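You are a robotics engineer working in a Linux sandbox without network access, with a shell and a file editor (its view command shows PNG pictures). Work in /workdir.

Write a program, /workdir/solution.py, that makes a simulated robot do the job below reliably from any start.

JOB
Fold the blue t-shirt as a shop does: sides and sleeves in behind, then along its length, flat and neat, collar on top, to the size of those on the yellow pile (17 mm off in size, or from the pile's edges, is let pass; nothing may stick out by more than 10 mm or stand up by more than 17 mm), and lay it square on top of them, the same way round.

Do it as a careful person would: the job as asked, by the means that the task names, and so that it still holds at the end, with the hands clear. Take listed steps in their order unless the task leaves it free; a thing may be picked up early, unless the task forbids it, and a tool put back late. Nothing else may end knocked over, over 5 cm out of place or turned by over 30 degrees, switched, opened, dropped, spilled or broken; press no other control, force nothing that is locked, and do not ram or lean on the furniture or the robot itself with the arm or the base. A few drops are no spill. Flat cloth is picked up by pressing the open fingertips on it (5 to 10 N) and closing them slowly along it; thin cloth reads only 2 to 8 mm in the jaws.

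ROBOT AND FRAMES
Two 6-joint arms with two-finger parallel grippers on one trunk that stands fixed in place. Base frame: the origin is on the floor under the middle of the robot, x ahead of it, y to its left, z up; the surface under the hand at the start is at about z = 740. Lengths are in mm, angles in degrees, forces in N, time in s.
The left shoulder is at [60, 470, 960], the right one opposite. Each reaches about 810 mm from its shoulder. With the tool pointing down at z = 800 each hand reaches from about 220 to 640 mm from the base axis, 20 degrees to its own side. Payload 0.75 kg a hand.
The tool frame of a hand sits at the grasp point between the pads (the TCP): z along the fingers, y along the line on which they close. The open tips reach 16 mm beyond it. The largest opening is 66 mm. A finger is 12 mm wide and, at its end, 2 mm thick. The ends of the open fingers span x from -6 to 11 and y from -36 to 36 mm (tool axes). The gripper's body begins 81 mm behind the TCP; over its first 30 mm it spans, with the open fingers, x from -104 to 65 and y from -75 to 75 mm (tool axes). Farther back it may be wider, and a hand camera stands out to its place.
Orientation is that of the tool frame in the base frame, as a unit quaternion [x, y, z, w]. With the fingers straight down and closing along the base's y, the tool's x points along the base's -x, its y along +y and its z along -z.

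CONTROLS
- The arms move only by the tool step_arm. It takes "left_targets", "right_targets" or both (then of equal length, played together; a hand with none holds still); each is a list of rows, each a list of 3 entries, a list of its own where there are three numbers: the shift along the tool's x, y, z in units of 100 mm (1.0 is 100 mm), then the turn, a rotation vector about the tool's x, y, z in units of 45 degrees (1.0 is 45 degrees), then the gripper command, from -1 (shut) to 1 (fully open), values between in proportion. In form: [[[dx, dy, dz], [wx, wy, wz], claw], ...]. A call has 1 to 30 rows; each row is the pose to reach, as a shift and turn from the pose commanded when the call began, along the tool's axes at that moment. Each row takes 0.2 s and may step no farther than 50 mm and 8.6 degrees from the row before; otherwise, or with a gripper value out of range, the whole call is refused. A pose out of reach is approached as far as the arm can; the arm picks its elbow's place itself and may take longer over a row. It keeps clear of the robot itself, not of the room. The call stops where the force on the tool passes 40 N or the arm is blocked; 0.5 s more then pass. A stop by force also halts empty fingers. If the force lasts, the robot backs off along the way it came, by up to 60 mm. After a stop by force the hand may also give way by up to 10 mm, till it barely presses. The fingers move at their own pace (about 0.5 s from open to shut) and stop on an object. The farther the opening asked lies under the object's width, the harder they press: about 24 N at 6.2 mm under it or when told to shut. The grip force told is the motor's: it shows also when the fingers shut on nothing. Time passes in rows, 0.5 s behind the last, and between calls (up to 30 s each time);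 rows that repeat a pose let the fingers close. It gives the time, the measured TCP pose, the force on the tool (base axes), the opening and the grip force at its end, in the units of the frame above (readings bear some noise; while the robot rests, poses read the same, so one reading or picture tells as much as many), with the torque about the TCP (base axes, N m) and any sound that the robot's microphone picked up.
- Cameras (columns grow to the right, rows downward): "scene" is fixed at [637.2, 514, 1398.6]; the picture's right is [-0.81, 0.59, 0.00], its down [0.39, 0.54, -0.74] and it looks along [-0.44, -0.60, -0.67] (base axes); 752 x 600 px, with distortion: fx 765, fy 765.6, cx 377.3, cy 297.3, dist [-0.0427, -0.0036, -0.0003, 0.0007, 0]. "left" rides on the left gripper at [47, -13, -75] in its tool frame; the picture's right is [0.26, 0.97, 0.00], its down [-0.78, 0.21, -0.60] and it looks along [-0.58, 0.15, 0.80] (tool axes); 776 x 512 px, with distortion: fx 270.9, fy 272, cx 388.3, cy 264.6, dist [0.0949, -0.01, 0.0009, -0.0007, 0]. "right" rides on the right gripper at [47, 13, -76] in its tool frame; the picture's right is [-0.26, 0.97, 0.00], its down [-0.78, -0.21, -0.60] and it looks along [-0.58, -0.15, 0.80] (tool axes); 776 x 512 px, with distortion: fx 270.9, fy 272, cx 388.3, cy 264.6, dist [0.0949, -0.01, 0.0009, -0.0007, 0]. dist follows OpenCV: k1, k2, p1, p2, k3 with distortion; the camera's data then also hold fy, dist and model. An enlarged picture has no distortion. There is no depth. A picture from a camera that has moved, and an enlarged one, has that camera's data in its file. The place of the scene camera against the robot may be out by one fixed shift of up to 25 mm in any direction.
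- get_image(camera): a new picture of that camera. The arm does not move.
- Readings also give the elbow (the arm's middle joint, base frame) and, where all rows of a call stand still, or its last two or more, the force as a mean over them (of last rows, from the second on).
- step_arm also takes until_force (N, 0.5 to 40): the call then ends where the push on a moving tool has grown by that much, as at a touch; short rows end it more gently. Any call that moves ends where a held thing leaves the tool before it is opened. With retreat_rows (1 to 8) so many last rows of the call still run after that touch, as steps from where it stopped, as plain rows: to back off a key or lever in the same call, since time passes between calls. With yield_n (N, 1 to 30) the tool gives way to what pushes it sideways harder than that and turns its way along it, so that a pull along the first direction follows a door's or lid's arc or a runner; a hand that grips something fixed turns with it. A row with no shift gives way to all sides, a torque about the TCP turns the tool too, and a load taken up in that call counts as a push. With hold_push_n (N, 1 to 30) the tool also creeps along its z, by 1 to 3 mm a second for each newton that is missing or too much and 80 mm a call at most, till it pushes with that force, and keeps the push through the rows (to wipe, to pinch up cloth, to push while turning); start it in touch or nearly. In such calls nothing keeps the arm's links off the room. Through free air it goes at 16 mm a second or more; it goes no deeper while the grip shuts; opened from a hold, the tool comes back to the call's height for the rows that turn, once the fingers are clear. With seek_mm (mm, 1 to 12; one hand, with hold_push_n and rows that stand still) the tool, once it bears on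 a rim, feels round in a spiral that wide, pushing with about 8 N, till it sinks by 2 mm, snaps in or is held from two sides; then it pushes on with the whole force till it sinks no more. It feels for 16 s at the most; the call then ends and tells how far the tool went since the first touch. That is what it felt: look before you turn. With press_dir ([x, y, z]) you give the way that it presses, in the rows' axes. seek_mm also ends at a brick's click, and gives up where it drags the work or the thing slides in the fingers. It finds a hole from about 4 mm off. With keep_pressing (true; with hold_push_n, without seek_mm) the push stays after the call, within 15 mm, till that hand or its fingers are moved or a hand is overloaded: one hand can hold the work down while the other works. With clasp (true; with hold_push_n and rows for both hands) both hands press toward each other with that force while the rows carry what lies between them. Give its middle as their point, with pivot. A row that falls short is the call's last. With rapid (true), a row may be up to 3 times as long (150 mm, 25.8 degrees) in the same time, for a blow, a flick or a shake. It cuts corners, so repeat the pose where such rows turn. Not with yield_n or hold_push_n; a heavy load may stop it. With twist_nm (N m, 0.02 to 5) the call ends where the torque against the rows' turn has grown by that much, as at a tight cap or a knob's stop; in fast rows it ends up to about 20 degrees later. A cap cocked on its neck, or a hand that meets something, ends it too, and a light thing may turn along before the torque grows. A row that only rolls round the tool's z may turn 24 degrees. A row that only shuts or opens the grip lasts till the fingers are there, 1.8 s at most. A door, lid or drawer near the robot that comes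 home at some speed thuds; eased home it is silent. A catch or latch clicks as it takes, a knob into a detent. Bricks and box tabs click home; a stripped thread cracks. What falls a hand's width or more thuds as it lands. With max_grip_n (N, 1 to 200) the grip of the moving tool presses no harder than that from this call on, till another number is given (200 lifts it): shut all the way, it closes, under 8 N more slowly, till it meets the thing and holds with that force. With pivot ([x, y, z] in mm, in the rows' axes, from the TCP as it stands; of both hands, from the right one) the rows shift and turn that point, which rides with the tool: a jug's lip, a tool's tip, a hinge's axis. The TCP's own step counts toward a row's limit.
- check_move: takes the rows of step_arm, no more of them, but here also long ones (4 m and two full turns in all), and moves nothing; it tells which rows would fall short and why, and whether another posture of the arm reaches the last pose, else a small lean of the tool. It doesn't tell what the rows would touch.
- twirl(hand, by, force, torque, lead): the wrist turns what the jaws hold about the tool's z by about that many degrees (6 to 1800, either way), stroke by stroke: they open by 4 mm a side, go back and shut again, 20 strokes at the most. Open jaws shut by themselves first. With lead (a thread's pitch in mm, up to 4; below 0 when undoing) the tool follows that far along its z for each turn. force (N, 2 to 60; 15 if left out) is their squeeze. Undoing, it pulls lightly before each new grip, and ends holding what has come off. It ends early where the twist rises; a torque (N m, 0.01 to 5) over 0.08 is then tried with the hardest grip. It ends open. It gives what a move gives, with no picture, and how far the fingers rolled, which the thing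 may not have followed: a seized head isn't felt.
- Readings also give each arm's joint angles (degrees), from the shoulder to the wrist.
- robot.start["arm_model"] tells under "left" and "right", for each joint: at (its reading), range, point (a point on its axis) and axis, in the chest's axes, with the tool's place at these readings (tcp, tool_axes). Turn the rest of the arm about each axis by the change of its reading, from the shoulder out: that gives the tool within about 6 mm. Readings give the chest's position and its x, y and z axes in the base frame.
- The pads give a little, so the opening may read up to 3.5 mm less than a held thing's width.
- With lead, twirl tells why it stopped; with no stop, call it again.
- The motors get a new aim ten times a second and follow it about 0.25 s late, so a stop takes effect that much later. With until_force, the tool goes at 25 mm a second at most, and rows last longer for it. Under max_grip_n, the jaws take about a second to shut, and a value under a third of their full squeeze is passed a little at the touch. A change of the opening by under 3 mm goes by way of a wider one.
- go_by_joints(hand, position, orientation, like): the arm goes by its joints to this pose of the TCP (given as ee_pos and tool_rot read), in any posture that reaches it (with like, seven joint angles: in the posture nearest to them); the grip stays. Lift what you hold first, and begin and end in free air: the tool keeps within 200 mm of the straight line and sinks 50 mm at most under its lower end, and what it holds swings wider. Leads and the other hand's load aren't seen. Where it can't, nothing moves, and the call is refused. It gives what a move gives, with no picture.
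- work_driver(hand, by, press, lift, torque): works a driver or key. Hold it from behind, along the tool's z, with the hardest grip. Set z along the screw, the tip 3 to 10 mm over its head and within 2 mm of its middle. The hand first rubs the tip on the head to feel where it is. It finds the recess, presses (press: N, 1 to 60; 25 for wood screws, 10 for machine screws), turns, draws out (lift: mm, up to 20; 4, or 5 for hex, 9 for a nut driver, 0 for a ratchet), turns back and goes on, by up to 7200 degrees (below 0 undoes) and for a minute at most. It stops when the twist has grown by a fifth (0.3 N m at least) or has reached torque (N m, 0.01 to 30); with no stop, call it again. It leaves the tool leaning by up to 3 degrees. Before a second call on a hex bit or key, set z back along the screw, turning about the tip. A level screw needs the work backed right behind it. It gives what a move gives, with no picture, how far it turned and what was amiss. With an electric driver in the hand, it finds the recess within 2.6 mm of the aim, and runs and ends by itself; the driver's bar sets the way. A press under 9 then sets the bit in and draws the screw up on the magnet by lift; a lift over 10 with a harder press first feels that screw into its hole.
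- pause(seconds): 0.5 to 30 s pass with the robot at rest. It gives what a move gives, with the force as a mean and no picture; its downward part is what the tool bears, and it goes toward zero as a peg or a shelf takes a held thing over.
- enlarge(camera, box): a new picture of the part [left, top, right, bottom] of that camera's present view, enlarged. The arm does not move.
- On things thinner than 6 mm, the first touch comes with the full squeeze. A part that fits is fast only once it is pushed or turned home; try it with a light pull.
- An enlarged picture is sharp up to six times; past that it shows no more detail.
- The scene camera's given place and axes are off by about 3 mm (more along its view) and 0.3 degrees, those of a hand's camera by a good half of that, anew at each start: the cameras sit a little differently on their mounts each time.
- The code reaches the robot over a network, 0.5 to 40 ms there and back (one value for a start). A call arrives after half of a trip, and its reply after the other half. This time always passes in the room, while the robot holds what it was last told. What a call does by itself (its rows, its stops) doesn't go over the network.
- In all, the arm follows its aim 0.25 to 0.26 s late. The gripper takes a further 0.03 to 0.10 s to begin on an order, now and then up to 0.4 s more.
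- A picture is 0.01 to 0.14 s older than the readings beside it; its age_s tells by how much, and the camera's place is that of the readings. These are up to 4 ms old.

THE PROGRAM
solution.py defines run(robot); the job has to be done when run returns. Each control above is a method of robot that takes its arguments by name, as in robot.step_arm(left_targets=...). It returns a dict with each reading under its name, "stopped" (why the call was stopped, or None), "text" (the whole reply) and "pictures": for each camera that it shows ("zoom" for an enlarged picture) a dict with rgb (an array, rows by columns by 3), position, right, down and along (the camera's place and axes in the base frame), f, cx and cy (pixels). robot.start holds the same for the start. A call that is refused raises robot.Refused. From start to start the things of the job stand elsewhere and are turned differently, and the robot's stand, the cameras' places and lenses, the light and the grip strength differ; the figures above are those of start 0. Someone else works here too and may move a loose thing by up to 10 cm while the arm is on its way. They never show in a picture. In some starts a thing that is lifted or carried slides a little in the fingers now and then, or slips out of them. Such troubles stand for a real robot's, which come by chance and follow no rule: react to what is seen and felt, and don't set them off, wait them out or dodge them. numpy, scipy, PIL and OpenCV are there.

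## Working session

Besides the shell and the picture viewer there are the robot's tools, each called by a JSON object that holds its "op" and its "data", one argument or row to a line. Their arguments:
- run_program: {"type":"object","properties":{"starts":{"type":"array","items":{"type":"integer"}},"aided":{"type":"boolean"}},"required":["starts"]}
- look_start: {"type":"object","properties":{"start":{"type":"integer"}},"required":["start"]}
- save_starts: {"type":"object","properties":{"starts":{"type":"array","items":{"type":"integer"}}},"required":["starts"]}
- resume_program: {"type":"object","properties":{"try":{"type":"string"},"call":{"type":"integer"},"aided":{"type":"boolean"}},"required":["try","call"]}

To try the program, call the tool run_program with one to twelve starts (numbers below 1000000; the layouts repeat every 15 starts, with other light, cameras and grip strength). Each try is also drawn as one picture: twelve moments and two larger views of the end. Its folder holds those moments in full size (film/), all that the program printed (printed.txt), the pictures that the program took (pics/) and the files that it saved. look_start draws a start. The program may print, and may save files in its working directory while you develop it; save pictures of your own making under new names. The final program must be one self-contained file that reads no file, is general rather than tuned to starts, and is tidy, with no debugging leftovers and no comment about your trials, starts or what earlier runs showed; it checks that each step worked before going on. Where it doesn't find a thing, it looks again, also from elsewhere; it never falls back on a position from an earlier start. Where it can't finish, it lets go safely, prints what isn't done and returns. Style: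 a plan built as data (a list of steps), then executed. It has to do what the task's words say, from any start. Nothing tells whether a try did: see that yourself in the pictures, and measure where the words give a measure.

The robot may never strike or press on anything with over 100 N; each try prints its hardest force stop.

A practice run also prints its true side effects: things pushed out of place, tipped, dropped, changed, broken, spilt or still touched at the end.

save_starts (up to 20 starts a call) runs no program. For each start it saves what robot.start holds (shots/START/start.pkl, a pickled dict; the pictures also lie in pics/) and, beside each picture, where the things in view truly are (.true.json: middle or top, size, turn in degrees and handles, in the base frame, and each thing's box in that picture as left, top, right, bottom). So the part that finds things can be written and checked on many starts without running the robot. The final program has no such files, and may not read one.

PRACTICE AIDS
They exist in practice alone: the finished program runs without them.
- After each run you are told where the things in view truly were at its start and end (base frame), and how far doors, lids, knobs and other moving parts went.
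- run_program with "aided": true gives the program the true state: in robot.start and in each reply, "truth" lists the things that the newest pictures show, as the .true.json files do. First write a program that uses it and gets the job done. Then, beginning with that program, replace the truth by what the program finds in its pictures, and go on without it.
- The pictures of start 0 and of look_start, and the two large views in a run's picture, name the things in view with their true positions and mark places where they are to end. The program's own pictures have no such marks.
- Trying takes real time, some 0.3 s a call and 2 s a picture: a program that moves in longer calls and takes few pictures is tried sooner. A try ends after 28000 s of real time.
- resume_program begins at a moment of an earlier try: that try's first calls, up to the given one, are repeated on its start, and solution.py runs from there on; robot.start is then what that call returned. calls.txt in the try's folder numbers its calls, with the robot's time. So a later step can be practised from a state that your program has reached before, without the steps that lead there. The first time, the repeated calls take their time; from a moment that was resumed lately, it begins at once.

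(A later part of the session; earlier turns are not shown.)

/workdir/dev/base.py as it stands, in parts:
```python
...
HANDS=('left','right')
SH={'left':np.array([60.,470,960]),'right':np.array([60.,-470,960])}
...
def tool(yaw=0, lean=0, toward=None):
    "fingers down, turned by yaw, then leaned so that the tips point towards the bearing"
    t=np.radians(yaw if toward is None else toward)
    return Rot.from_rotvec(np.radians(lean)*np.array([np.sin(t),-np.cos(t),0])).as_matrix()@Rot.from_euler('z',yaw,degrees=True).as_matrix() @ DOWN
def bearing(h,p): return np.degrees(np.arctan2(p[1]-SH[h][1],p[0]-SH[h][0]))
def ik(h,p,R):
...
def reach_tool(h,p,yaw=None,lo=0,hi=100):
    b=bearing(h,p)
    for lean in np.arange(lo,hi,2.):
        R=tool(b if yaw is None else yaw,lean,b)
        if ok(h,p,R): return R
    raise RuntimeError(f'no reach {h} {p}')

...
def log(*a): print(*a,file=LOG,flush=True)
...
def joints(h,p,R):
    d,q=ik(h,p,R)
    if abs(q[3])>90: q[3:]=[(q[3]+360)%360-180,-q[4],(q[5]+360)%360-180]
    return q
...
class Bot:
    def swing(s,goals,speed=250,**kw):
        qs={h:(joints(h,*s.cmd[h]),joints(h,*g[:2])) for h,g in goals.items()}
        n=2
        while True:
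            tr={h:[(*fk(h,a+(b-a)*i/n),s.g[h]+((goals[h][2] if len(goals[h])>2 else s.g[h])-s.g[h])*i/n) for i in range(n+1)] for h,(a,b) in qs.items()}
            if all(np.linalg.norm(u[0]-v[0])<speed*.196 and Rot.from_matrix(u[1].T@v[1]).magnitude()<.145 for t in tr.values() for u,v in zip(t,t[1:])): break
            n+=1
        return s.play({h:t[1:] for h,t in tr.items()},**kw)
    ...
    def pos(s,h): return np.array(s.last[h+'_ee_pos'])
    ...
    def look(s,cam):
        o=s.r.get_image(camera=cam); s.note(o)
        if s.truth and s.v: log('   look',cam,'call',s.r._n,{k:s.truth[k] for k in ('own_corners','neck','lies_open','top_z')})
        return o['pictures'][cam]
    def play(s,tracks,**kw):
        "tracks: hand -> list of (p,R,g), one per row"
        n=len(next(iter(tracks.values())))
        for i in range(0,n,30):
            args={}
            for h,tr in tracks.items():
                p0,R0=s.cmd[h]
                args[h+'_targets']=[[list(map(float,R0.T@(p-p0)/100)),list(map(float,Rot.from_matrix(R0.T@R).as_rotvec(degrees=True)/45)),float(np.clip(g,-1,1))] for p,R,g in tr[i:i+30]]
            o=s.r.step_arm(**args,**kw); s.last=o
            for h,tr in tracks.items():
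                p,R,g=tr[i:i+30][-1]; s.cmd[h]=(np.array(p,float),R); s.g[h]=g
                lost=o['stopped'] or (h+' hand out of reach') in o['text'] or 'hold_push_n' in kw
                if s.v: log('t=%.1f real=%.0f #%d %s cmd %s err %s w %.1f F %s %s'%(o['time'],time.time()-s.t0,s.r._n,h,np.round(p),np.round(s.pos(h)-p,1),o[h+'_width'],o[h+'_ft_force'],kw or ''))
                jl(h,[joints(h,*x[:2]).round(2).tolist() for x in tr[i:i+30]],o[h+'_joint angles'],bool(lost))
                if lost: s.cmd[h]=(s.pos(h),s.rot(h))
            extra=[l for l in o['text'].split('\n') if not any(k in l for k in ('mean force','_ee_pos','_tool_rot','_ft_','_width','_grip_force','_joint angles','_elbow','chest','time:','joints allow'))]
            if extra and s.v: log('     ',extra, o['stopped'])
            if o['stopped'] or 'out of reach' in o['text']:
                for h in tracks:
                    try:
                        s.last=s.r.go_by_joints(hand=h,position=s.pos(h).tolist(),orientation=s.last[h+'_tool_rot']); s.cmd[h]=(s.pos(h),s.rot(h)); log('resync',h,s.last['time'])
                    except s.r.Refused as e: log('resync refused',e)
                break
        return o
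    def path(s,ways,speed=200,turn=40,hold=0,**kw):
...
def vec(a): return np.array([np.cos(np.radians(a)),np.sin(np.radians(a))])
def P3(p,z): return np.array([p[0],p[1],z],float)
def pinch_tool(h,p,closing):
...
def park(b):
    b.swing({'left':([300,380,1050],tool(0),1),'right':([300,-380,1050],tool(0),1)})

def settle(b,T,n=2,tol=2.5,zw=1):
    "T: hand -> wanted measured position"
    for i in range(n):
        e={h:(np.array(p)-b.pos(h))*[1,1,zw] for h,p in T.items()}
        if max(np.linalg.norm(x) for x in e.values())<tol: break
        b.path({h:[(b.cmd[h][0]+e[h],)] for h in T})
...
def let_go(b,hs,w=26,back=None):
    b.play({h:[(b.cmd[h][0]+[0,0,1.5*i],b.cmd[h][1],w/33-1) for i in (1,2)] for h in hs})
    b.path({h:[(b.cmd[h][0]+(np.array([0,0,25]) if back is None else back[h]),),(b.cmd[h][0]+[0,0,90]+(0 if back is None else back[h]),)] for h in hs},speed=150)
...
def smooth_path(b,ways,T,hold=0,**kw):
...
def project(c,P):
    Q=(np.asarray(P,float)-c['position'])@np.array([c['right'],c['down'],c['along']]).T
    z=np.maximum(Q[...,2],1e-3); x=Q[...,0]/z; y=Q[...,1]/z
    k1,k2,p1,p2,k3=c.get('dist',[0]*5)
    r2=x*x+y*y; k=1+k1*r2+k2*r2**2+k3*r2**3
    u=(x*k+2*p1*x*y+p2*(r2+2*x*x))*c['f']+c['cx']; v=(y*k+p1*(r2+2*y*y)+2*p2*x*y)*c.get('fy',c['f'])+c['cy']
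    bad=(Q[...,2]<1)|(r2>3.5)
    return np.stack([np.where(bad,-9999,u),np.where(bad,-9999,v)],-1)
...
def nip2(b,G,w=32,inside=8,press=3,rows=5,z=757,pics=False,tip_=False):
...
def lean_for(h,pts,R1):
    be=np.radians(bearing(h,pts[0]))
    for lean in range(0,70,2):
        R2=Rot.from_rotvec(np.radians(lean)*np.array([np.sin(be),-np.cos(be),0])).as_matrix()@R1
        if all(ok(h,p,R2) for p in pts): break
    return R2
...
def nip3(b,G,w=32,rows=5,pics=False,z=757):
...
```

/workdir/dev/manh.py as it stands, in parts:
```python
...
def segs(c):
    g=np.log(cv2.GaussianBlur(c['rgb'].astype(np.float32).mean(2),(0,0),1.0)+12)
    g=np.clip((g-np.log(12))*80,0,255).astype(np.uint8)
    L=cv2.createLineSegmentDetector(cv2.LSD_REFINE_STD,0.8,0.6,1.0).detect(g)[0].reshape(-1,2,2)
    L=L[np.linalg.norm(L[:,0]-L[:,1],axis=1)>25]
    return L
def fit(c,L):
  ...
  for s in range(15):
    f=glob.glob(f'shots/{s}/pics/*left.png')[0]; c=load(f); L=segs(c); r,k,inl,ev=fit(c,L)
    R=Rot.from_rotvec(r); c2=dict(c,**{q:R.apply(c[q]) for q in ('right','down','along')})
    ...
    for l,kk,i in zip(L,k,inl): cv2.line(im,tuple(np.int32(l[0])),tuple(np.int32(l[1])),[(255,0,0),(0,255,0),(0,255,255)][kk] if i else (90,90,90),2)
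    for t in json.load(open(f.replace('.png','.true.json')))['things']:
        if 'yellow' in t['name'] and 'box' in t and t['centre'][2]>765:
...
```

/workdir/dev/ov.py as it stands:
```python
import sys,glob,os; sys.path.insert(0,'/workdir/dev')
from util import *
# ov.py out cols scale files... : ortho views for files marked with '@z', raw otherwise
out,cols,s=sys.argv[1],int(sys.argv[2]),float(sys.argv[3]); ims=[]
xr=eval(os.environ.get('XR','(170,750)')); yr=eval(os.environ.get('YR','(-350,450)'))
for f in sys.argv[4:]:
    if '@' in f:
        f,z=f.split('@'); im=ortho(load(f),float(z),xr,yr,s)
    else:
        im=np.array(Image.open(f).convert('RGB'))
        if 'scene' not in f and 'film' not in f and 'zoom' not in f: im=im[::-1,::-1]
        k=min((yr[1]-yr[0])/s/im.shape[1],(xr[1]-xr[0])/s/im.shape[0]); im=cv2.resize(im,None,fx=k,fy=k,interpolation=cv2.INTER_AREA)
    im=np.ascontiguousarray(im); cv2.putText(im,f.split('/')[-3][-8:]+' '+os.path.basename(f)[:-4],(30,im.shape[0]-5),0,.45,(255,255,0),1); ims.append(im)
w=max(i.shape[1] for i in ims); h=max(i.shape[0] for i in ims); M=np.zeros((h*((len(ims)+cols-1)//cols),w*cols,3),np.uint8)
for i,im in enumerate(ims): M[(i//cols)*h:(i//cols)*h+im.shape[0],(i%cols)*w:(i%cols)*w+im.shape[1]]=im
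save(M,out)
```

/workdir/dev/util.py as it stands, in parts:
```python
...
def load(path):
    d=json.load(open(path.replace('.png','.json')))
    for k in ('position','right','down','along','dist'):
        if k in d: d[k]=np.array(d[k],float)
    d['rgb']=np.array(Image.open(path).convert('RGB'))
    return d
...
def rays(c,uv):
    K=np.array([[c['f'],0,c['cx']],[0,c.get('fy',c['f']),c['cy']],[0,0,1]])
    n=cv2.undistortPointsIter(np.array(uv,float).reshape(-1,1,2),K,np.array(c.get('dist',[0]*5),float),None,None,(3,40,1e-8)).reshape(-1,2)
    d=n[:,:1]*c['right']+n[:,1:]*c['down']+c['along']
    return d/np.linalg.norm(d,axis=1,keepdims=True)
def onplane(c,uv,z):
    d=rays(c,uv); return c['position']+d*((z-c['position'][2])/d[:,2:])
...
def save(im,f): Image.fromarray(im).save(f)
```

View /workdir/view/a.png

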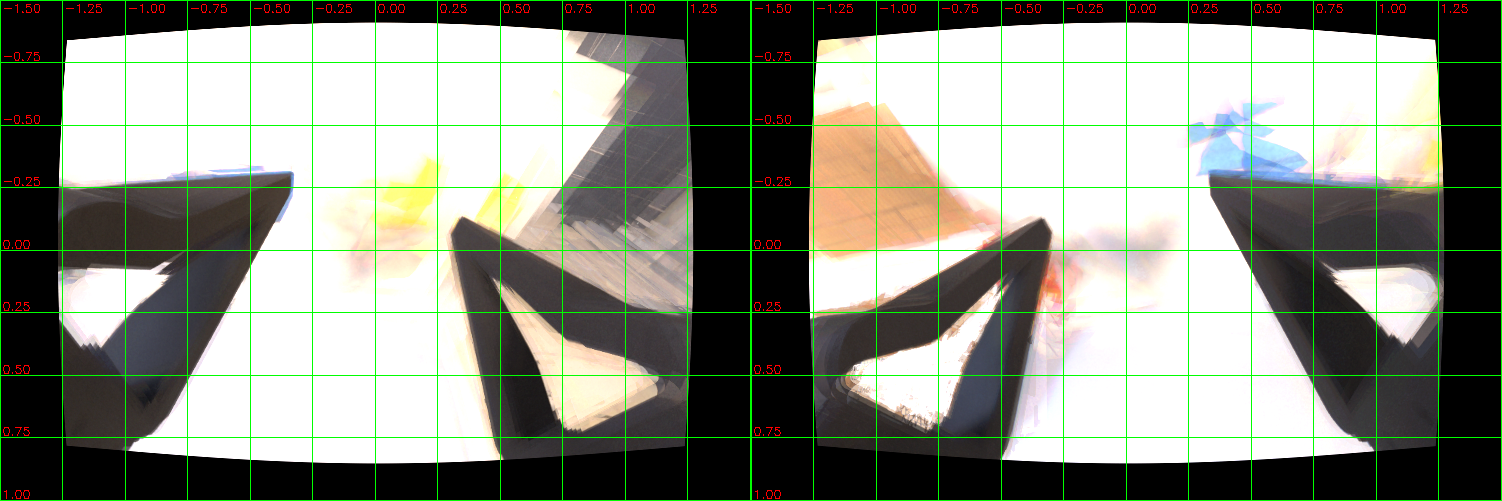

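{"op": "run_program", "data": {
  "starts": [8,12]
}}

```text
start 8: the program ran to its end; ended at 47 s after 47 calls; force stops 0; side effects: none; picture: runs/026_start8/film.png
truly, at the start (base frame, mm): blue t-shirt middle [336.0, -14.0, 768.0], its own corners (two of the hem, then the upper outer ends) [[387.0, -73.0, 742.0], [299.0, -34.0, 741.0], [402.0, 44.0, 741.0], [384.0, 1.0, 776.0]], the middle of its top edge [374.0, 10.0, 769.0], 22% lying open; folded yellow t-shirt middle [411.0, 251.0, 771.0], turned -94.0 degrees; folded yellow t-shirt middle [421.0, 250.0, 750.0], turned -96.0 degrees; red tape gun middle [489.0, -356.0, 769.0], turned 10.0 degrees
truly, at the end (base frame, mm): blue t-shirt middle [336.0, -14.0, 768.0], its own corners (two of the hem, then the upper outer ends) [[387.0, -73.0, 742.0], [299.0, -34.0, 741.0], [402.0, 44.0, 741.0], [384.0, 1.0, 776.0]], the middle of its top edge [374.0, 10.0, 769.0], 22% lying open; brown carton left wall middle [295.0, -505.0, 749.0], turned to 2.0 degrees (shut 90.0, open 0.0); folded yellow t-shirt middle [411.0, 251.0, 771.0], turned -94.0 degrees; brown carton left top flap middle [385.0, -505.0, 749.0], turned to 0.0 degrees (shut 90.0, open 0.0); brown carton left bottom flap middle [205.0, -505.0, 749.0], turned to 0.0 degrees (shut 90.0, open 0.0); folded yellow t-shirt middle [421.0, 250.0, 750.0], turned -96.0 degrees; brown carton middle [295.0, -540.0, 742.0], turned -90.0 degrees; red tape gun middle [489.0, -356.0, 769.0], turned 10.0 degrees; brown carton front top flap middle [389.0, -540.0, 742.0], turned to 0.0 degrees (shut 90.0, open 0.0); brown carton front bottom flap middle [201.0, -540.0, 742.0], turned to 0.0 degrees (shut 90.0, open 0.0);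 leaflet middle [579.0, -645.0, 873.0], turned -90.0 degrees; brown carton back wall middle [295.0, -710.0, 752.0], turned to 178.0 degrees (shut 90.0, open 0.0)
truly, parts that move: brown carton left wall turns from 90 (shut) to 0 (open) degrees: 2 at the start, 2 to 2 on the way, 2 at the end; brown carton left top flap turns from 90 (shut) to 0 (open) degrees: 0 at the start, 0 to 0 on the way, 0 at the end; brown carton left bottom flap turns from 90 (shut) to 0 (open) degrees: 0 at the start, 0 to 0 on the way, 0 at the end; brown carton front top flap turns from 90 (shut) to 0 (open) degrees: 0 at the start, 0 to 0 on the way, 0 at the end; brown carton front bottom flap turns from 90 (shut) to 0 (open) degrees: 0 at the start, 0 to 0 on the way, 0 at the end; brown carton back wall turns from 90 (shut) to 0 (open) degrees: 178 at the start, 178 to 178 on the way, 178 at the end; light switch rocker turns from -7 (shut) to 7 (open) degrees: 7 at the start, 7 to 7 on the way, 7 at the end

start 12: the program ran to its end; ended at 48 s after 47 calls; force stops 0; side effects: none; picture: runs/026_start12/film.png
truly, at the start (base frame, mm): blue t-shirt middle [380.0, 63.0, 768.0], its own corners (two of the hem, then the upper outer ends) [[443.0, 17.0, 742.0], [348.0, 35.0, 741.0], [430.0, 134.0, 741.0], [422.0, 89.0, 777.0]], the middle of its top edge [411.0, 95.0, 769.0], 22% lying open; folded yellow t-shirt middle [410.0, 312.0, 771.0], turned -83.0 degrees; folded yellow t-shirt middle [421.0, 322.0, 750.0], turned -85.0 degrees; red tape gun middle [539.0, -306.0, 769.0], turned 10.0 degrees; brown carton left wall middle [345.0, -455.0, 749.0], turned to 2.0 degrees (shut 90.0, open 0.0); brown carton left bottom flap middle [255.0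, -455.0, 749.0], turned to 0.0 degrees (shut 90.0, open 0.0); brown carton left top flap middle [435.0, -455.0, 749.0], turned to 0.0 degrees (shut 90.0, open 0.0)
truly, at the end (base frame, mm): blue t-shirt middle [380.0, 63.0, 768.0], its own corners (two of the hem, then the upper outer ends) [[443.0, 17.0, 742.0], [348.0, 35.0, 741.0], [430.0, 134.0, 741.0], [422.0, 89.0, 777.0]], the middle of its top edge [411.0, 95.0, 769.0], 22% lying open; folded yellow t-shirt middle [410.0, 312.0, 771.0], turned -83.0 degrees; brown carton left wall middle [345.0, -455.0, 749.0], turned to 2.0 degrees (shut 90.0, open 0.0); brown carton left bottom flap middle [255.0, -455.0, 749.0], turned to 0.0 degrees (shut 90.0, open 0.0); folded yellow t-shirt middle [421.0, 322.0, 750.0], turned -85.0 degrees; brown carton middle [345.0, -490.0, 742.0], turned -90.0 degrees; brown carton front bottom flap middle [251.0, -490.0, 742.0], turned to 0.0 degrees (shut 90.0, open 0.0); brown carton left top flap middle [435.0, -455.0, 749.0], turned to 0.0 degrees (shut 90.0, open 0.0); brown carton front top flap middle [439.0, -490.0, 742.0], turned to 0.0 degrees (shut 90.0, open 0.0); red tape gun middle [539.0, -306.0, 769.0], turned 10.0 degrees; brown carton back wall middle [345.0, -660.0, 752.0], turned to 178.0 degrees (shut 90.0, open 0.0); brown carton back bottom flap middle [251.0, -660.0, 752.0], turned to 0.0 degrees (shut 90.0, open 0.0); brown carton back top flap middle [439.0, -660.0, 752.0], turned to 0.0 degrees (shut 90.0, open 0.0); leaflet middle [629.0, -595.0, 873.0], turned -90.0 degrees
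truly, parts that move: brown carton left wall turns from 90 (shut) to 0 (open) degrees: 2 at the start, 2 to 2 on the way, 2 at the end; brown carton left bottom flap turns from 90 (shut) to 0 (open) degrees: 0 at the start, 0 to 0 on the way, 0 at the end; brown carton left top flap turns from 90 (shut) to 0 (open) degrees: 0 at the start, 0 to 0 on the way, 0 at the end; brown carton front bottom flap turns from 90 (shut) to 0 (open) degrees: 0 at the start, 0 to 0 on the way, 0 at the end; brown carton front top flap turns from 90 (shut) to 0 (open) degrees: 0 at the start, 0 to 0 on the way, 0 at the end; brown carton back wall turns from 90 (shut) to 0 (open) degrees: 178 at the start, 178 to 178 on the way, 178 at the end; brown carton back bottom flap turns from 90 (shut) to 0 (open) degrees: 0 at the start, 0 to 0 on the way, 0 at the end; brown carton back top flap turns from 90 (shut) to 0 (open) degrees: 0 at the start, 0 to 0 on the way, 0 at the end
```

```bash
cd /workdir; cat > /tmp/a.py <<'E'
import sys; sys.path.insert(0,'/workdir/dev')
from manh import *
def clear(c,h,uv):
    d=rays(c,uv); x=d@c['right']/(d@c['along'])*(1 if h=='left' else -1); y=d@c['down']/(d@c['along'])
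    A=(y>-.35-.06*(x+.33))&(x<-.28)&(x<-.28-.58*(y+.2)); B=(x>.25+.22*(y+.07))&(y>-.18+.45*(x-.35))
    return ~(A|B)
for run in ('026_start8','026_start12'):
  rows=[json.loads(l) for l in open(f'runs/{run}/log.txt')]; fs=sorted(glob.glob(f'runs/{run}/pics/*.png'))[3:]; ims=[]
  for (h,q,quat,p),f in zip(rows,fs):
    c=load(f); L=segs(c); L=L[clear(c,h,L.mean(1))]; r,k,inl,ev=fit(c,L); R=Rot.from_quat(quat).as_matrix()
    print(h,np.round(q),'base',np.round(np.degrees(r),1),'tool',np.round(np.degrees(R.T@r),1),np.round(np.sqrt(abs(ev)),2))
    im=c['rgb'].copy()
    for l,kk,i in zip(L,k,inl): cv2.line(im,tuple(np.int32(l[0])),tuple(np.int32(l[1])),[(255,0,0),(0,255,0),(0,255,255)][kk] if i else (255,255,255),2)
    ims.append(cv2.resize(im[::-1,::-1],None,fx=.33,fy=.33,interpolation=cv2.INTER_AREA))
while len(ims)%6: ims.append(ims[0]*0)
save(np.vstack([np.hstack(ims[i:i+6]) for i in range(0,len(ims),6)]),'view/a.png')
E
python3 /tmp/a.py
```

```text
left [32. -8.  0. 92.  0. 96. 32.] base [-4.9  2.7  3.7] tool [ 4.9  2.6 -3.7] [0.3  0.79 1.07]
left [ 54.  22.   0.  51.   0. 107.  53.] base [-3.5  4.   2.8] tool [ 3.5  4.  -2.8] [0.32 0.42 0.92]
left [62. 34.  0. 36.  0. 85. 62.] base [-3.9 -3.8  1.2] tool [ 3.7 -4.1 -0.4] [0.1  0.22 0.72]
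left [ 41.  34.   0.  32.   8. 101.  42.] base [-6.3  1.7  1. ] tool [ 6.2  1.3 -1.8] [0.1  0.26 0.91]
left [43. 40.  0. 50.  0. 90. 43.] base [-2.5  4.7  6.1] tool [ 2.5  4.7 -6.2] [0.1  0.29 0.58]
left [ 43.  40.   0.  50.   0.  90. -16.] base [-4.5  1.7  4.5] tool [ 3.7 -3.  -4.4] [0.16 0.23 0.81]
left [43. 40.  0. 50.  0. 90. 93.] base [-4.6  3.7  5.1] tool [ 0.2  6.  -5. ] [0.36 0.52 0.61]
left [39. 45.  0. 54. -1. 56.  4.] base [-1.5  1.8  9. ] tool [-1.8  0.5 -9.1] [0.01 0.07 0.84]
left [62. 30.  0. 81.  2. 56. -8.] base [-3.2  3.8  6.3] tool [ 3.  -1.7 -7.3] [0.2  0.33 0.48]
left [48. 28.  0. 44. -3. 50.  3.] base [-7.7  5.4 -0.3] tool [ 5.2 -1.7 -7.7] [0.02 0.19 0.26]
left [32. -7.  0. 90.  0. 96. 32.] base [-4.8  2.7  3.7] tool [ 4.8  2.6 -3.8] [0.31 0.74 0.98]
right [32. -8.  0. 92.  1. 96. 32.] base [-2.1 -2.2 -1.2] tool [ 2.1 -2.2  1.2] [0.16 0.33 0.6 ]
right [ 54.  22.   0.  52.   0. 106.  54.] base [-1.1 -2.5 -1.9] tool [ 1.1 -2.5  1.9] [0.15 0.27 0.82]
right [62. 34.  0. 35. -0. 86. 62.] base [-0.2 -2.2 -1.6] tool [ 0.5 -2.7  0.6] [0.15 0.36 0.8 ]
right [ 41.  35.   0.  32.   8. 101.  42.] base [-0.5 -1.3 -1.7] tool [ 0.7 -1.6  1.3] [0.13 0.23 0.72]
right [43. 39.  0. 51.  1. 90. 43.] base [ 5.1 -0.2  4.7] tool [-5.1 -0.1 -4.6] [0.07 0.26 0.79]
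right [ 43.  39.   0.  51.   0.  89. -16.] base [-1.5 -2.6 -0.9] tool [ 3.  -0.   0.9] [0.13 0.33 0.73]
right [43. 40.  0. 51.  0. 89. 93.] base [-2.2 -9.1 -1.2] tool [-5.5 -7.6  1.2] [0.19 0.33 0.51]
right [39. 44.  0. 54. -1. 56.  5.] base [-7.1  3.2 -5.3] tool [6.  6.6 3.1] [0.01 0.02 0.82]
right [62. 30.  0. 81.  2. 55. -8.] base [-0.6 -2.3  0.3] tool [ 2.2 -0.3 -0.9] [0.34 0.43 0.59]
right [48. 28.  0. 45. -3. 50.  3.] base [-0.5 -1.1 -0.8] tool [ 1.3 -0.4 -0.6] [0.06 0.24 0.79]
right [32. -7.  0. 91.  0. 96. 32.] base [-2.1 -2.3 -1.3] tool [ 2.1 -2.3  1.3] [0.15 0.34 0.6 ]
left [32. -8.  0. 91.  0. 97. 32.] base [ 6.  -3.  -2.6] tool [-6.  -3.   2.6] [0.63 0.92 1.32]
left [ 54.  23.   0.  50.   0. 107.  53.] base [ 4.3 -4.3 -1.4] tool [-4.4 -4.3  1.4] [0.33 0.57 0.86]
left [63. 34.  0. 35. -0. 86. 62.] base [ 3.1 -5.3 -1.4] tool [-2.6 -4.3  3.9] [0.09 0.14 0.61]
left [ 40.  36.   0.  31.   8. 102.  42.] base [ 2.7  2.8 -2.8] tool [-2.5  3.4  2.2] [0.15 0.23 0.59]
left [43. 40.  0. 49.  0. 90. 43.] base [ 4.7  3.1 -3.2] tool [-4.6  3.1  3.2] [0.17 0.35 0.64]
left [ 43.  40.   0.  50.   0.  90. -16.] base [ 0.5 -8.6 -8.2] tool [-7.6 -3.9  8.2] [0.1  0.18 0.84]
left [43. 40.  0. 50.  0. 90. 93.] base [ 4.8 -3.6 -2.6] tool [-0.4 -5.9  2.7] [0.43 0.51 0.68]
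left [39. 45.  0. 53. -2. 57.  4.] base [23.3  8.6 11.9] tool [-17.9  20.4  -5. ] [0.   0.01 0.75]
left [62. 30.  0. 81.  2. 56. -8.] base [ 2.6 -6.  -6.3] tool [-4.8  0.4  7.6] [0.26 0.3  0.41]
left [48. 28.  0. 44. -3. 51.  2.] base [ 5.3 -4.7 -0.8] tool [-3.1  0.4  6.4] [0.05 0.12 0.31]
left [32. -7.  0. 90.  0. 96. 32.] base [ 5.8 -3.  -2.5] tool [-5.9 -2.9  2.6] [0.58 0.89 1.26]
right [32. -8.  0. 92.  1. 96. 32.] base [-0.2  1.6 -0. ] tool [0.2 1.6 0. ] [0.2  0.39 0.72]
right [ 54.  22.   0.  52.   0. 106.  54.] base [-1.2  1.7 -0.1] tool [1.2 1.7 0.1] [0.22 0.3  0.6 ]
right [62. 33.  0. 37. -0. 84. 62.] base [-5.7  3.1 -4.6] tool [6.6 1.3 4.1] [0.25 0.39 0.86]
right [ 40.  34.   0.  32.   8. 101.  42.] base [-0.8  1.   0. ] tool [0.8 1.  0.1] [0.14 0.17 0.65]
right [43. 40.  0. 50.  0. 90. 43.] base [-1.5  1.7 -0.5] tool [1.5 1.7 0.5] [0.15 0.21 0.72]
right [ 43.  40.   0.  50.   0.  89. -16.] base [-5.   3.4 -4.8] tool [-0.3  6.1  4.8] [0.04 0.28 0.82]
right [43. 40.  0. 50.  0. 89. 93.] base [-1.3  2.3 -0.4] tool [2.6 0.5 0.5] [0.19 0.33 0.65]
right [39. 44.  0. 54. -2. 56.  5.] base [-16.4  -5.8 -22. ] tool [24.6  4.4 12.9] [0.   0.04 0.85]
right [62. 29.  0. 81.  2. 55. -9.] base [-1.6  1.6 -0.1] tool [-0.9  2.   0.4] [0.22 0.53 0.66]
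right [48. 28.  0. 45. -3. 50.  3.] base [-1.   2.   0.2] tool [-0.6  2.1  0.5] [0.08 0.24 0.9 ]
right [32. -7.  0. 90.  1. 96. 31.] base [-0.2  0.7  0. ] tool [0.1 0.7 0. ] [0.21 0.4  0.7 ]
```

View /workdir/view/a.png

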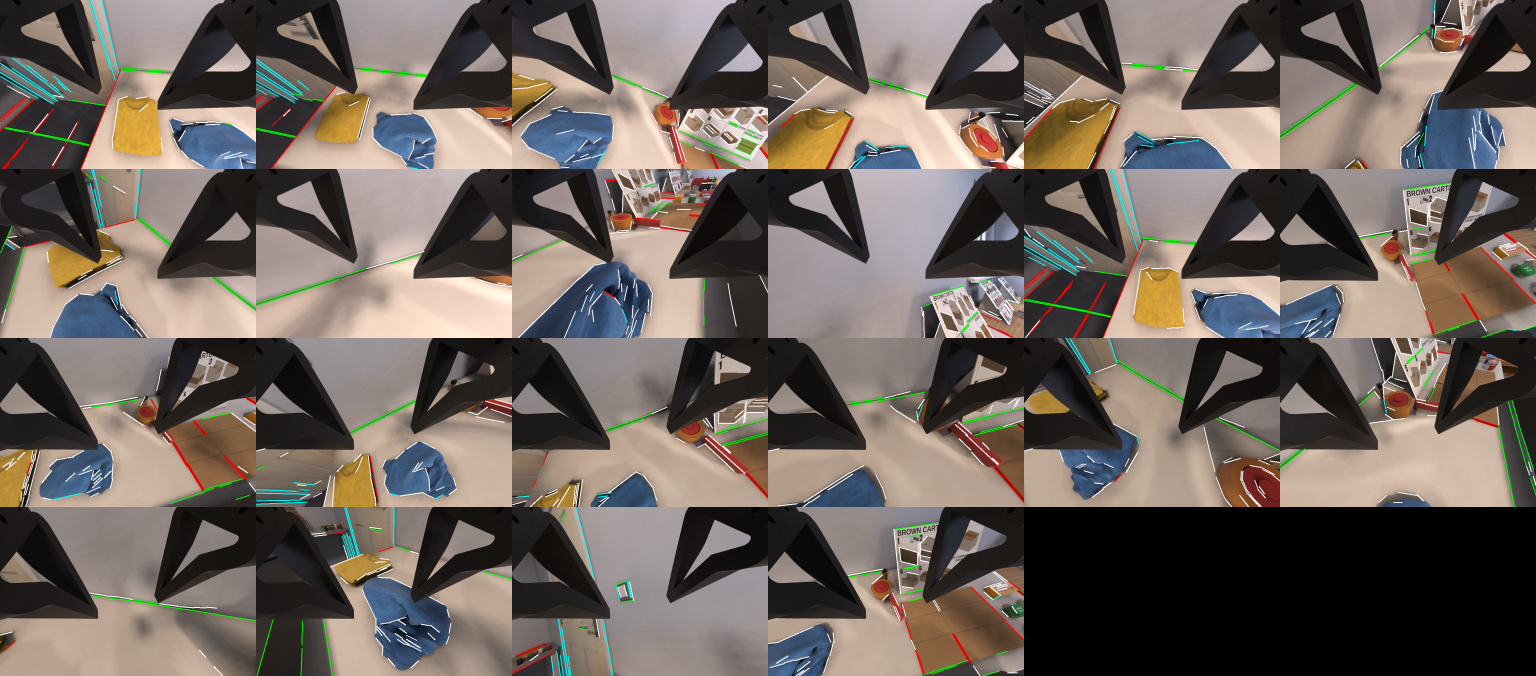

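```bash
cd /workdir; cat >> dev/manh.py <<'E'
def clear(c,h,uv):
    d=rays(c,uv); x=d@c['right']/(d@c['along'])*(1 if h=='left' else -1); y=d@c['down']/(d@c['along'])
    A=(y>-.35-.06*(x+.33))&(x<-.28)&(x<-.28-.58*(y+.2)); B=(x>.25+.22*(y+.07))&(y>-.18+.45*(x-.35))
    return ~(A|B)
E
cat > /tmp/a.py <<'E'
import sys; sys.path.insert(0,'/workdir/dev')
from manh import *
for s in range(15):
    f=glob.glob(f'shots/{s}/pics/*left.png')[0]; c=load(f); L=segs(c); L=L[clear(c,'left',L.mean(1))]; r,k,inl,ev=fit(c,L)
    R=Rot.from_rotvec(r); c2=dict(c,**{q:R.apply(c[q]) for q in ('right','down','along')})
    t=[t for t in json.load(open(f.replace('.png','.true.json')))['things'] if 'yellow' in t['name'] and t['centre'][2]>765][0]
    a=np.radians(t['yaw']); u=np.array([np.cos(a),np.sin(a),0]); v=np.array([-u[1],u[0],0])
    g=np.arange(-170,170.,1); P=np.array(t['centre'])+[0,0,7]+g[:,None,None]*v+g[None,:,None]*u
    uv=project(c2,P).astype(np.float32); im=cv2.remap(c['rgb'],uv[...,0],uv[...,1],1).astype(float)
    m=np.log((im[...,:2].min(2)+6)/(im[...,2]+6))>.6
    row=m[100:140].mean(0)>.5; col=m[:,150:190].mean(1)>.5
    b=np.arctan2(c['position'][1]-470,c['position'][0]+47-60); rad=np.array([np.cos(b),np.sin(b),0]); lat=np.array([-rad[1],rad[0],0])
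    P0,P1=onplane(c2,L[:,0],740),onplane(c2,L[:,1],740); M=(P0+P1)/2; ln=np.linalg.norm(P0-P1,axis=1)
    ys=[round(m_[1]) for m_,kk,i,l in zip(M,k,inl,ln) if i and kk==0 and l>60 and m_[1]<560]
    print(s,'rad,lat,z %5.1f %5.1f %5.1f'%tuple(np.degrees([r@rad,r@lat,r[2]])),'u',g[row][[0,-1]],'v',g[col][[0,-1]],'ys',ys,round(np.degrees(b)))
E
python3 /tmp/a.py
```

```text
0 rad,lat,z   0.6  -0.1  -0.9 u [-88.  84.] v [-72.  92.] ys [530, 530] -20
1 rad,lat,z   5.9  -2.2  -2.0 u [-89.  80.] v [-105.   98.] ys [534] -41
2 rad,lat,z  -0.6   1.1   1.1 u [-83.  83.] v [-123.   80.] ys [327, 327, 350, 511] -62
3 rad,lat,z   1.9   0.8   1.7 u [-91.  80.] v [-115.   91.] ys [436, 490, 490, 495] -42
4 rad,lat,z  -2.3  -0.2  -0.0 u [-66.  88.] v [-114.   83.] ys [372, 372, 393, 393] -61
5 rad,lat,z  -2.7   0.9   1.5 u [-77.  89.] v [-117.   81.] ys [271, 271] -57
6 rad,lat,z  -0.7  -1.6   1.1 u [ 2. 82.] v [-109.   91.] ys [431, 433] -53
7 rad,lat,z  -1.5  -0.0   0.7 u [-79.  90.] v [-110.   91.] ys [474] -51
8 rad,lat,z  -5.4  -0.4   5.0 u [-70.  92.] v [-113.   83.] ys [416, 416] -53
9 rad,lat,z  -0.2  -0.6  -3.0 u [-84.  88.] v [-86.  92.] ys [479, 479, 547, 551, 551, 215] -26
10 rad,lat,z  -0.7  -1.6   1.1 u [-89.  80.] v [-107.   95.] ys [284, 286] -58
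11 rad,lat,z   1.2   0.4   2.5 u [-89.  82.] v [-111.   91.] ys [284, 283, 323, 469, 469] -55
12 rad,lat,z   6.3   1.0  -2.6 u [-90.  80.] v [-113.   93.] ys [487, 487, 513, 508, 508] -51
13 rad,lat,z   4.3   2.8   2.9 u [-89.  82.] v [-121.   83.] ys [385, 384, 403] -53
14 rad,lat,z   3.2   2.0  -2.2 u [-83.  86.] v [-113.   90.] ys [528, 528] -39
```

```bash
cd /workdir; tail -1 runs/024_start7/calls.txt; cat >> dev/base.py <<'E'
def ok(h,p,R,lim=575):
    d,_=ik(h,p,R); q=joints(h,p,R)
    return d<lim and q[2]<165 and -100<q[1]<66 and -100<q[4]<122 and abs(q[5])<168
def far_tool(h,p,R0):
    "R0 if it reaches, else turned towards the straight-arm pose as little as needed"
    be=bearing(h,p); d=np.array(p)-SH[h]; el=np.degrees(np.arctan2(d[2],np.hypot(d[0],d[1])))
    sl=Slerp([0,1],Rot.from_matrix([R0,tool(be,min(90+el,70+max(0,p[2]-820)/5))]))
    for t in np.linspace(0,1,41):
        R=sl(t).as_matrix()
        if ok(h,p,R,575+25*t): break
    return R
E
cat > dev/exp18.py <<'E'
def run(robot):
    b=Bot(robot); th=60; v=vec(th+90)
    pl=np.array([352,42])-12*v; pr=np.array([497,-40])+12*v
    Rl=tool(th-90,35); Rr=tool(100,35)
    log(ik('right',P3(pr,750),Rr))
    if not nip3(b,{'left':(pl,Rl),'right':(pr,Rr)},w=36,pics=True,z=755): return
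    c=(b.pos('left')+b.pos('right'))[:2]/2; w=np.linalg.norm((b.pos('left')-b.pos('right'))[:2])/2+3; log('w',w)
    def both(c,z,a):
        c=np.array(c,float); n=vec(a+90)
        while np.linalg.norm(P3(c-w*n,z)-SH['right'])>796: c=c-n
        log('lay',np.round(c),z)
        pl,pr=P3(c+w*n,z),P3(c-w*n,z)
        return {'left':(pl,tool(a-90,35)),'right':(pr,far_tool('right',pr,tool(70+a/2,35)))}
    def go(W,T,hold=0,fix=0):
        smooth_path(b,{h:[x[h] for x in W] for h in HANDS},T,hold)
        if fix: settle(b,{h:W[-1][h][0] for h in HANDS},fix)
    go([both(c,860,th),both(c,1000,th)],2.5,2); b.look('scene')
    go([both((480,150),1045,20),both((525,338),1040,0)],3,4); b.look('scene')
    go([both((x,338),z,0) for x,z in ((515,1012),(480,985),(450,957),(420,930),(390,900),(350,865),(320,838),(292,815))],4,0,1); b.look('scene')
    b.play({h:[(b.cmd[h][0]+[0,0,1.5*i],b.cmd[h][1],24/33-1) for i in (1,2)] for h in HANDS})
    b.path({h:[(b.cmd[h][0]-60*b.cmd[h][1][:,2]+[0,0,15],)] for h in HANDS},speed=120)
    b.swing({'left':([300,330,1050],tool(0),1),'right':([300,-380,1050],tool(0),1)}); b.look('left'); b.look('scene')
    b.swing({'left':([400,120,900],tool(75),1)}); b.look('left')
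E
cat dev/base.py dev/exp18.py > solution.py; python3 dev/mock.py | tail -3
```

```text
95 133.2 s get_image
call 17 right reach? [ 523.  173. 1035.] [ 54.  62.  31. -23.  -4.  23.] 597
call 18 right reach? [292. 264. 816.] [72. 72. 40.  0. -2. -0.] 587
mock ok 34.89999999999999
```

{"op": "resume_program", "data": {
  "try": "024_start7",
  "call": 95,
  "aided": true
}}

```text
start 7: the program ran to its end; ended at 169 s after 28 calls; force stops 0; side effects: none; picture: runs/027_start7/film.png
truly, at the start (base frame, mm): blue t-shirt middle [423.0, 50.0, 768.0], its own corners (two of the hem, then the upper outer ends) [[493.0, 16.0, 742.0], [396.0, 16.0, 741.0], [459.0, 129.0, 741.0], [460.0, 83.0, 777.0]], the middle of its top edge [447.0, 87.0, 769.0], 22% lying open; folded yellow t-shirt middle [399.0, 338.0, 771.0], turned -90.0 degrees; folded yellow t-shirt middle [409.0, 341.0, 750.0], turned -93.0 degrees; red tape gun middle [539.0, -306.0, 769.0], turned 10.0 degrees
truly, at the end (base frame, mm): blue t-shirt middle [429.0, 273.0, 793.0], its own corners (two of the hem, then the upper outer ends) [[478.0, 179.0, 742.0], [478.0, 272.0, 783.0], [473.0, 264.0, 807.0], [490.0, 234.0, 741.0]], the middle of its top edge [517.0, 265.0, 759.0], 26% lying open; folded yellow t-shirt middle [399.0, 338.0, 771.0], turned -90.0 degrees; folded yellow t-shirt middle [409.0, 341.0, 750.0], turned -93.0 degrees; red tape gun middle [539.0, -306.0, 769.0], turned 10.0 degrees; light switch rocker middle [734.0, 270.0, 1193.0], turned to 7.0 degrees (shut -7.0, open 7.0)
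truly, parts that move: brown carton left wall turns from 90 (shut) to 0 (open) degrees: 2 at the start, 2 to 2 on the way, 2 at the end; brown carton left bottom flap turns from 90 (shut) to 0 (open) degrees: 0 at the start, 0 to 0 on the way, 0 at the end; brown carton front bottom flap turns from 90 (shut) to 0 (open) degrees: 0 at the start, 0 to 0 on the way, 0 at the end; brown carton left top flap turns from 90 (shut) to 0 (open) degrees: 0 at the start, 0 to 0 on the way, 0 at the end; brown carton front top flap turns from 90 (shut) to 0 (open) degrees: 0 at the start, 0 to 0 on the way, 0 at the end; brown carton back wall turns from 90 (shut) to 0 (open) degrees: 178 at the start, 178 to 178 on the way, 178 at the end; brown carton back bottom flap turns from 90 (shut) to 0 (open) degrees: 0 at the start, 0 to 0 on the way, 0 at the end; brown carton back top flap turns from 90 (shut) to 0 (open) degrees: 0 at the start, 0 to 0 on the way, 0 at the end
```

```bash
cd /workdir; d=$(ls -d runs/* | tail -1); grep -vE "look (left|right)" $d/log.txt | cut -c1-220; s=($(ls $d/pics/*scene.png)); l=($(ls $d/pics/*left.png)); XR="(170,620)" YR="(-300,300)" python3 dev/ov.py view/a.png 3 1.15 ${s[@]: -4} ${l[@]: -2}
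```

```text
(np.float64(553.1464936938648), array([ 35.89885201,  59.6755994 ,  59.47450797,  41.00882449,
        51.84383699, -87.58833787]))
t=137.3 real=2 #2 left cmd [362.  36. 835.] err [ 1.  10.5 -2.7] w 36.4 F [-2.0, 4.3, 1.5] 
t=137.3 real=2 #2 right cmd [487. -34. 835.] err [ -1.  -12.6  -5.3] w 36.0 F [-7.3, -5.0, 1.5] 
t=138.2 real=3 #3 left cmd [362.  36. 790.] err [1.7 8.1 0.2] w 36.4 F [-1.4, 1.9, 2.1] 
t=138.2 real=3 #3 right cmd [487. -34. 790.] err [  0.7 -11.1  -1.1] w 36.0 F [-0.8, -1.7, 1.5] 
t=139.7 real=7 #4 left cmd [361.  28. 758.] err [3.9 8.9 1.7] w 36.2 F [-1.4, 3.4, 6.3] 
t=139.7 real=7 #4 right cmd [486. -23. 759.] err [ 1.4 -8.4 11.1] w 36.4 F [-6.6, -6.4, 10.0] 
miss {'left': array([2.2, 0.9, 4.5]), 'right': array([ 0.7,  2.9, 15.3])}
t=141.4 real=17 #7 left cmd [361.  28. 758.] err [5.6 8.8 0.9] w 2.4 F [-2.6, 7.1, 9.0] 
t=141.4 real=17 #7 right cmd [486. -23. 759.] err [ 3.6 -3.9 11.3] w 6.5 F [-8.4, -4.6, 10.7] 
widths [2.4, 6.5]
w 72.25519836084509
lay [428.   5.] 860
lay [428.   5.] 1000
t=144.8 real=32 #10 left cmd [ 365.   41. 1000.] err [  0.5   5.4 -16.7] w 2.4 F [0.1, -0.4, -3.8] 
t=144.8 real=32 #10 right cmd [ 490.  -31. 1000.] err [ -1.6  -2.7 -20.5] w 2.7 F [2.7, 3.6, -1.5] 
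   look scene call 11 {'own_corners': [[509.0, -70.0, 748.0], [411.0, -23.0, 775.0], [475.0, 15.0, 830.0], [461.0, -30.0, 741.0]], 'neck': [473.0, 49.0, 766.0], 'lies_open': 0.16, 'top_z': 980.0}
lay [480. 150.] 1045
lay [525. 243.] 1040
t=149.4 real=50 #12 left cmd [ 525.  315. 1040.] err [-3.8  1.1 -2.5] w 2.4 F [-6.5, -0.4, -2.9] 
t=149.4 real=50 #12 right cmd [ 525.  171. 1040.] err [ 10.2  -8.8 -11.8] w 2.7 F [1.3, -9.3, 3.3] 
   look scene call 13 {'own_corners': [[539.0, 143.0, 806.0], [507.0, 249.0, 833.0], [559.0, 206.0, 907.0], [534.0, 198.0, 809.0]], 'neck': [582.0, 203.0, 842.0], 'lies_open': 0.13, 'top_z': 1044.0}
lay [515. 253.] 1012
lay [480. 277.] 985
lay [450. 296.] 957
lay [420. 311.] 930
lay [390. 324.] 900
lay [350. 337.] 865
lay [320. 338.] 838
lay [292. 338.] 815
t=152.4 real=61 #14 left cmd [292. 410. 815.] err [ 96.9 -14.2  84. ] w 2.4 F [5.2, -0.9, -1.3] 
t=152.4 real=61 #14 right cmd [292. 266. 815.] err [123.6 -28.2 107.1] w 2.7 F [-1.0, -3.0, 2.8] 
      ['right hand out of reach, approached as far as the arm can: row 12 (row 12: joint 2, 4, 6 at its end (1 is at the shoulder); short by 22.0 mm and 1.0 degrees)'] None
resync left 153.1
resync right 153.8
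t=154.6 real=70 #17 left cmd [292. 410. 815.] err [ 75.8 -14.8  62.8] w 2.4 F [4.4, -0.2, 0.4] 
t=154.6 real=70 #17 right cmd [292. 266. 815.] err [115.7 -26.   98.8] w 2.7 F [-2.9, -1.9, 3.2] 
      ['right hand out of reach, approached as far as the arm can: row 1 (row 1: joint 2, 4, 6 at its end (1 is at the shoulder); short by 23.0 mm and 1.0 degrees)'] None
resync left 155.3
resync right 156.0
   look scene call 20 {'own_corners': [[477.0, 179.0, 742.0], [478.0, 272.0, 783.0], [477.0, 267.0, 806.0], [490.0, 234.0, 741.0]], 'neck': [521.0, 269.0, 759.0], 'lies_open': 0.2, 'top_z': 924.0}
t=156.9 real=81 #21 left cmd [367. 396. 879.] err [-2.3  0.  -3.6] w 24.3 F [-0.9, -0.3, 0.0] 
t=156.9 real=81 #21 right cmd [407. 239. 912.] err [ -0.8  -1.4 -11.8] w 23.6 F [0.9, 3.0, 0.5] 
t=158.2 real=84 #22 left cmd [369. 430. 943.] err [-3.9 -2.9 -8.4] w 24.3 F [0.5, 0.1, -2.3] 
t=158.2 real=84 #22 right cmd [381. 185. 932.] err [ -3.3   1.3 -27.5] w 23.6 F [3.8, 7.2, -3.9] 
t=160.1 real=85 #23 left cmd [ 300.  330. 1050.] err [ 48.8  66.8 -92.2] w 35.4 F [-0.5, 0.9, -2.9] 
t=160.1 real=85 #23 right cmd [ 300. -380. 1050.] err [ 161.9  446.8 -105.8] w 35.2 F [4.3, 4.7, -2.5] 
      ['right hand out of reach, approached as far as the arm can: row 4 (row 4: joint 4 at its end (1 is at the shoulder); short by 15.0 mm and 2.0 degrees)'] None
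resync left 160.9
resync right 164.9
   look scene call 27 {'own_corners': [[478.0, 179.0, 742.0], [478.0, 272.0, 783.0], [473.0, 264.0, 807.0], [490.0, 234.0, 741.0]], 'neck': [517.0, 265.0, 759.0], 'lies_open': 0.26, 'top_z': 852.0}
t=169.2 real=91 #28 left cmd [400. 120. 900.] err [ 6.3 12.  -6.2] w 66.0 F [-4.6, 9.4, 1.6] 
```

View /workdir/view/a.png

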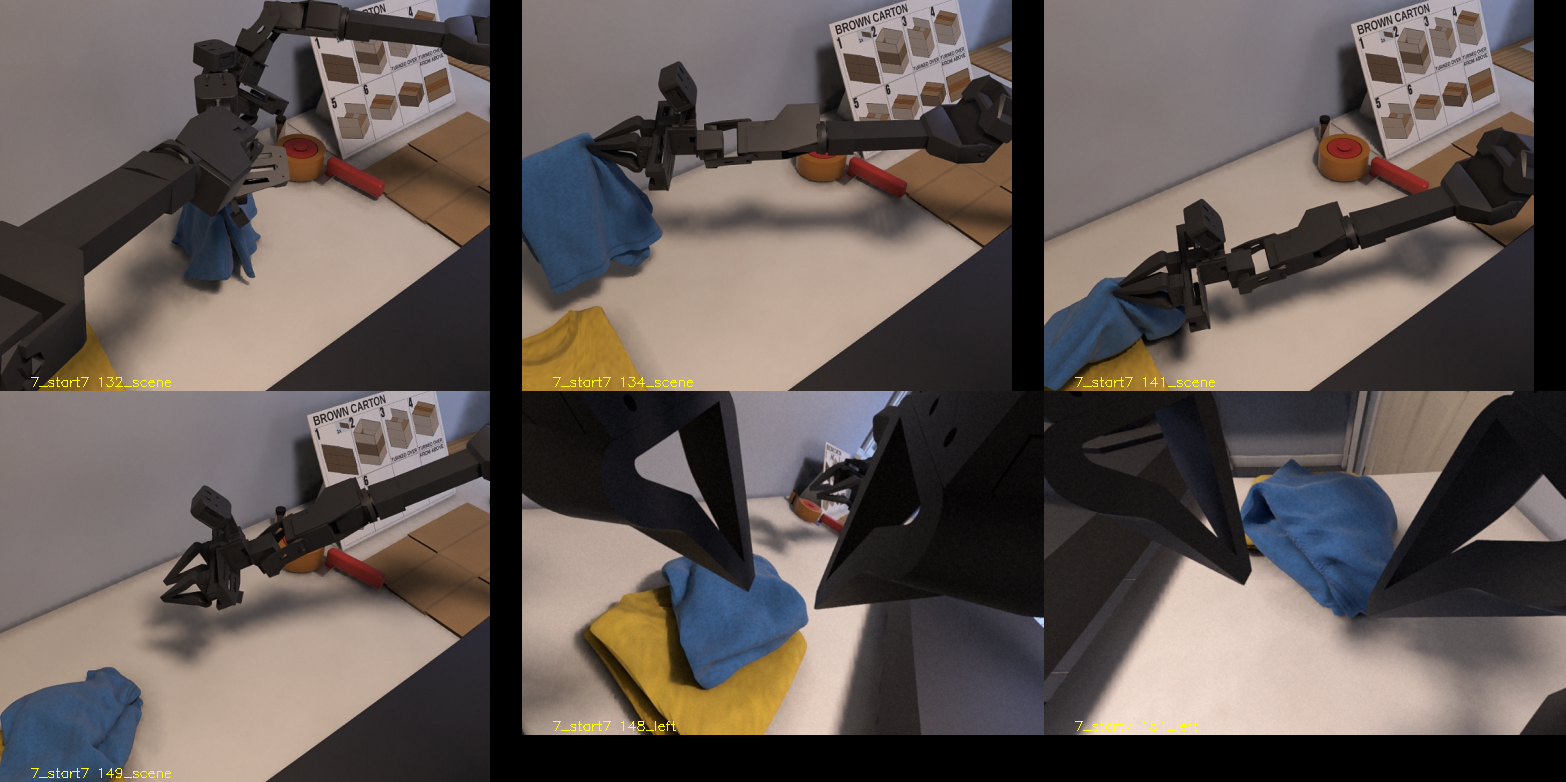

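```bash
cd /workdir; cat > dev/exp19.py <<'E'
def run(robot):
    b=Bot(robot); y0=0
    G={'left':((636,138),50),'right':((636,-164),-50)}
    nip2(b,{h:(p,a,pinch_tool(h,P3(p,750),a)) for h,(p,a) in G.items()},inside=9,press=3,tip_=True)
    w=np.linalg.norm((b.pos('left')-b.pos('right'))[:2])/2+2; log('w',w)
    b.path({h:[(b.cmd[h][0]+[-40,0,60],)] for h in HANDS})
    if min(b.last[h+'_width'] for h in HANDS)<1: return
    def both(x,z,lo=0):
        return {h:(np.array([x,y0+sg*w,z]),reach_tool(h,[x,y0+sg*w,z],-sg*70,lo)) for h,sg in (('left',1),('right',-1))}
    def go(W,T,hold=0): smooth_path(b,{h:[x[h] for x in W] for h in HANDS},T,hold)
    go([both(450,1190)],3)
    go([both(620,1190)],2.4,4); b.look('scene')
    go([both(610,1172),both(540,1120),both(400,965),both(385,930),both(415,885),both(370,840),both(285,772)],5)
    let_go(b,HANDS,30)
    b.swing({h:([300,y0+sg*110,1100],lean_for(h,[[300,y0+sg*110,1100]],tool(-sg*15)),1) for h,sg in (('left',1),('right',-1))}); b.look('left'); b.look('right')
    park(b); b.look('scene')
E
cat dev/base.py dev/exp19.py > solution.py; python3 dev/mock.py | tail -3
```

```text
call 1 right reach? [ 636. -164.  827.] [ 26.  56.  48.   7.  53. -17.] 575
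mock ok 26.099999999999998
```

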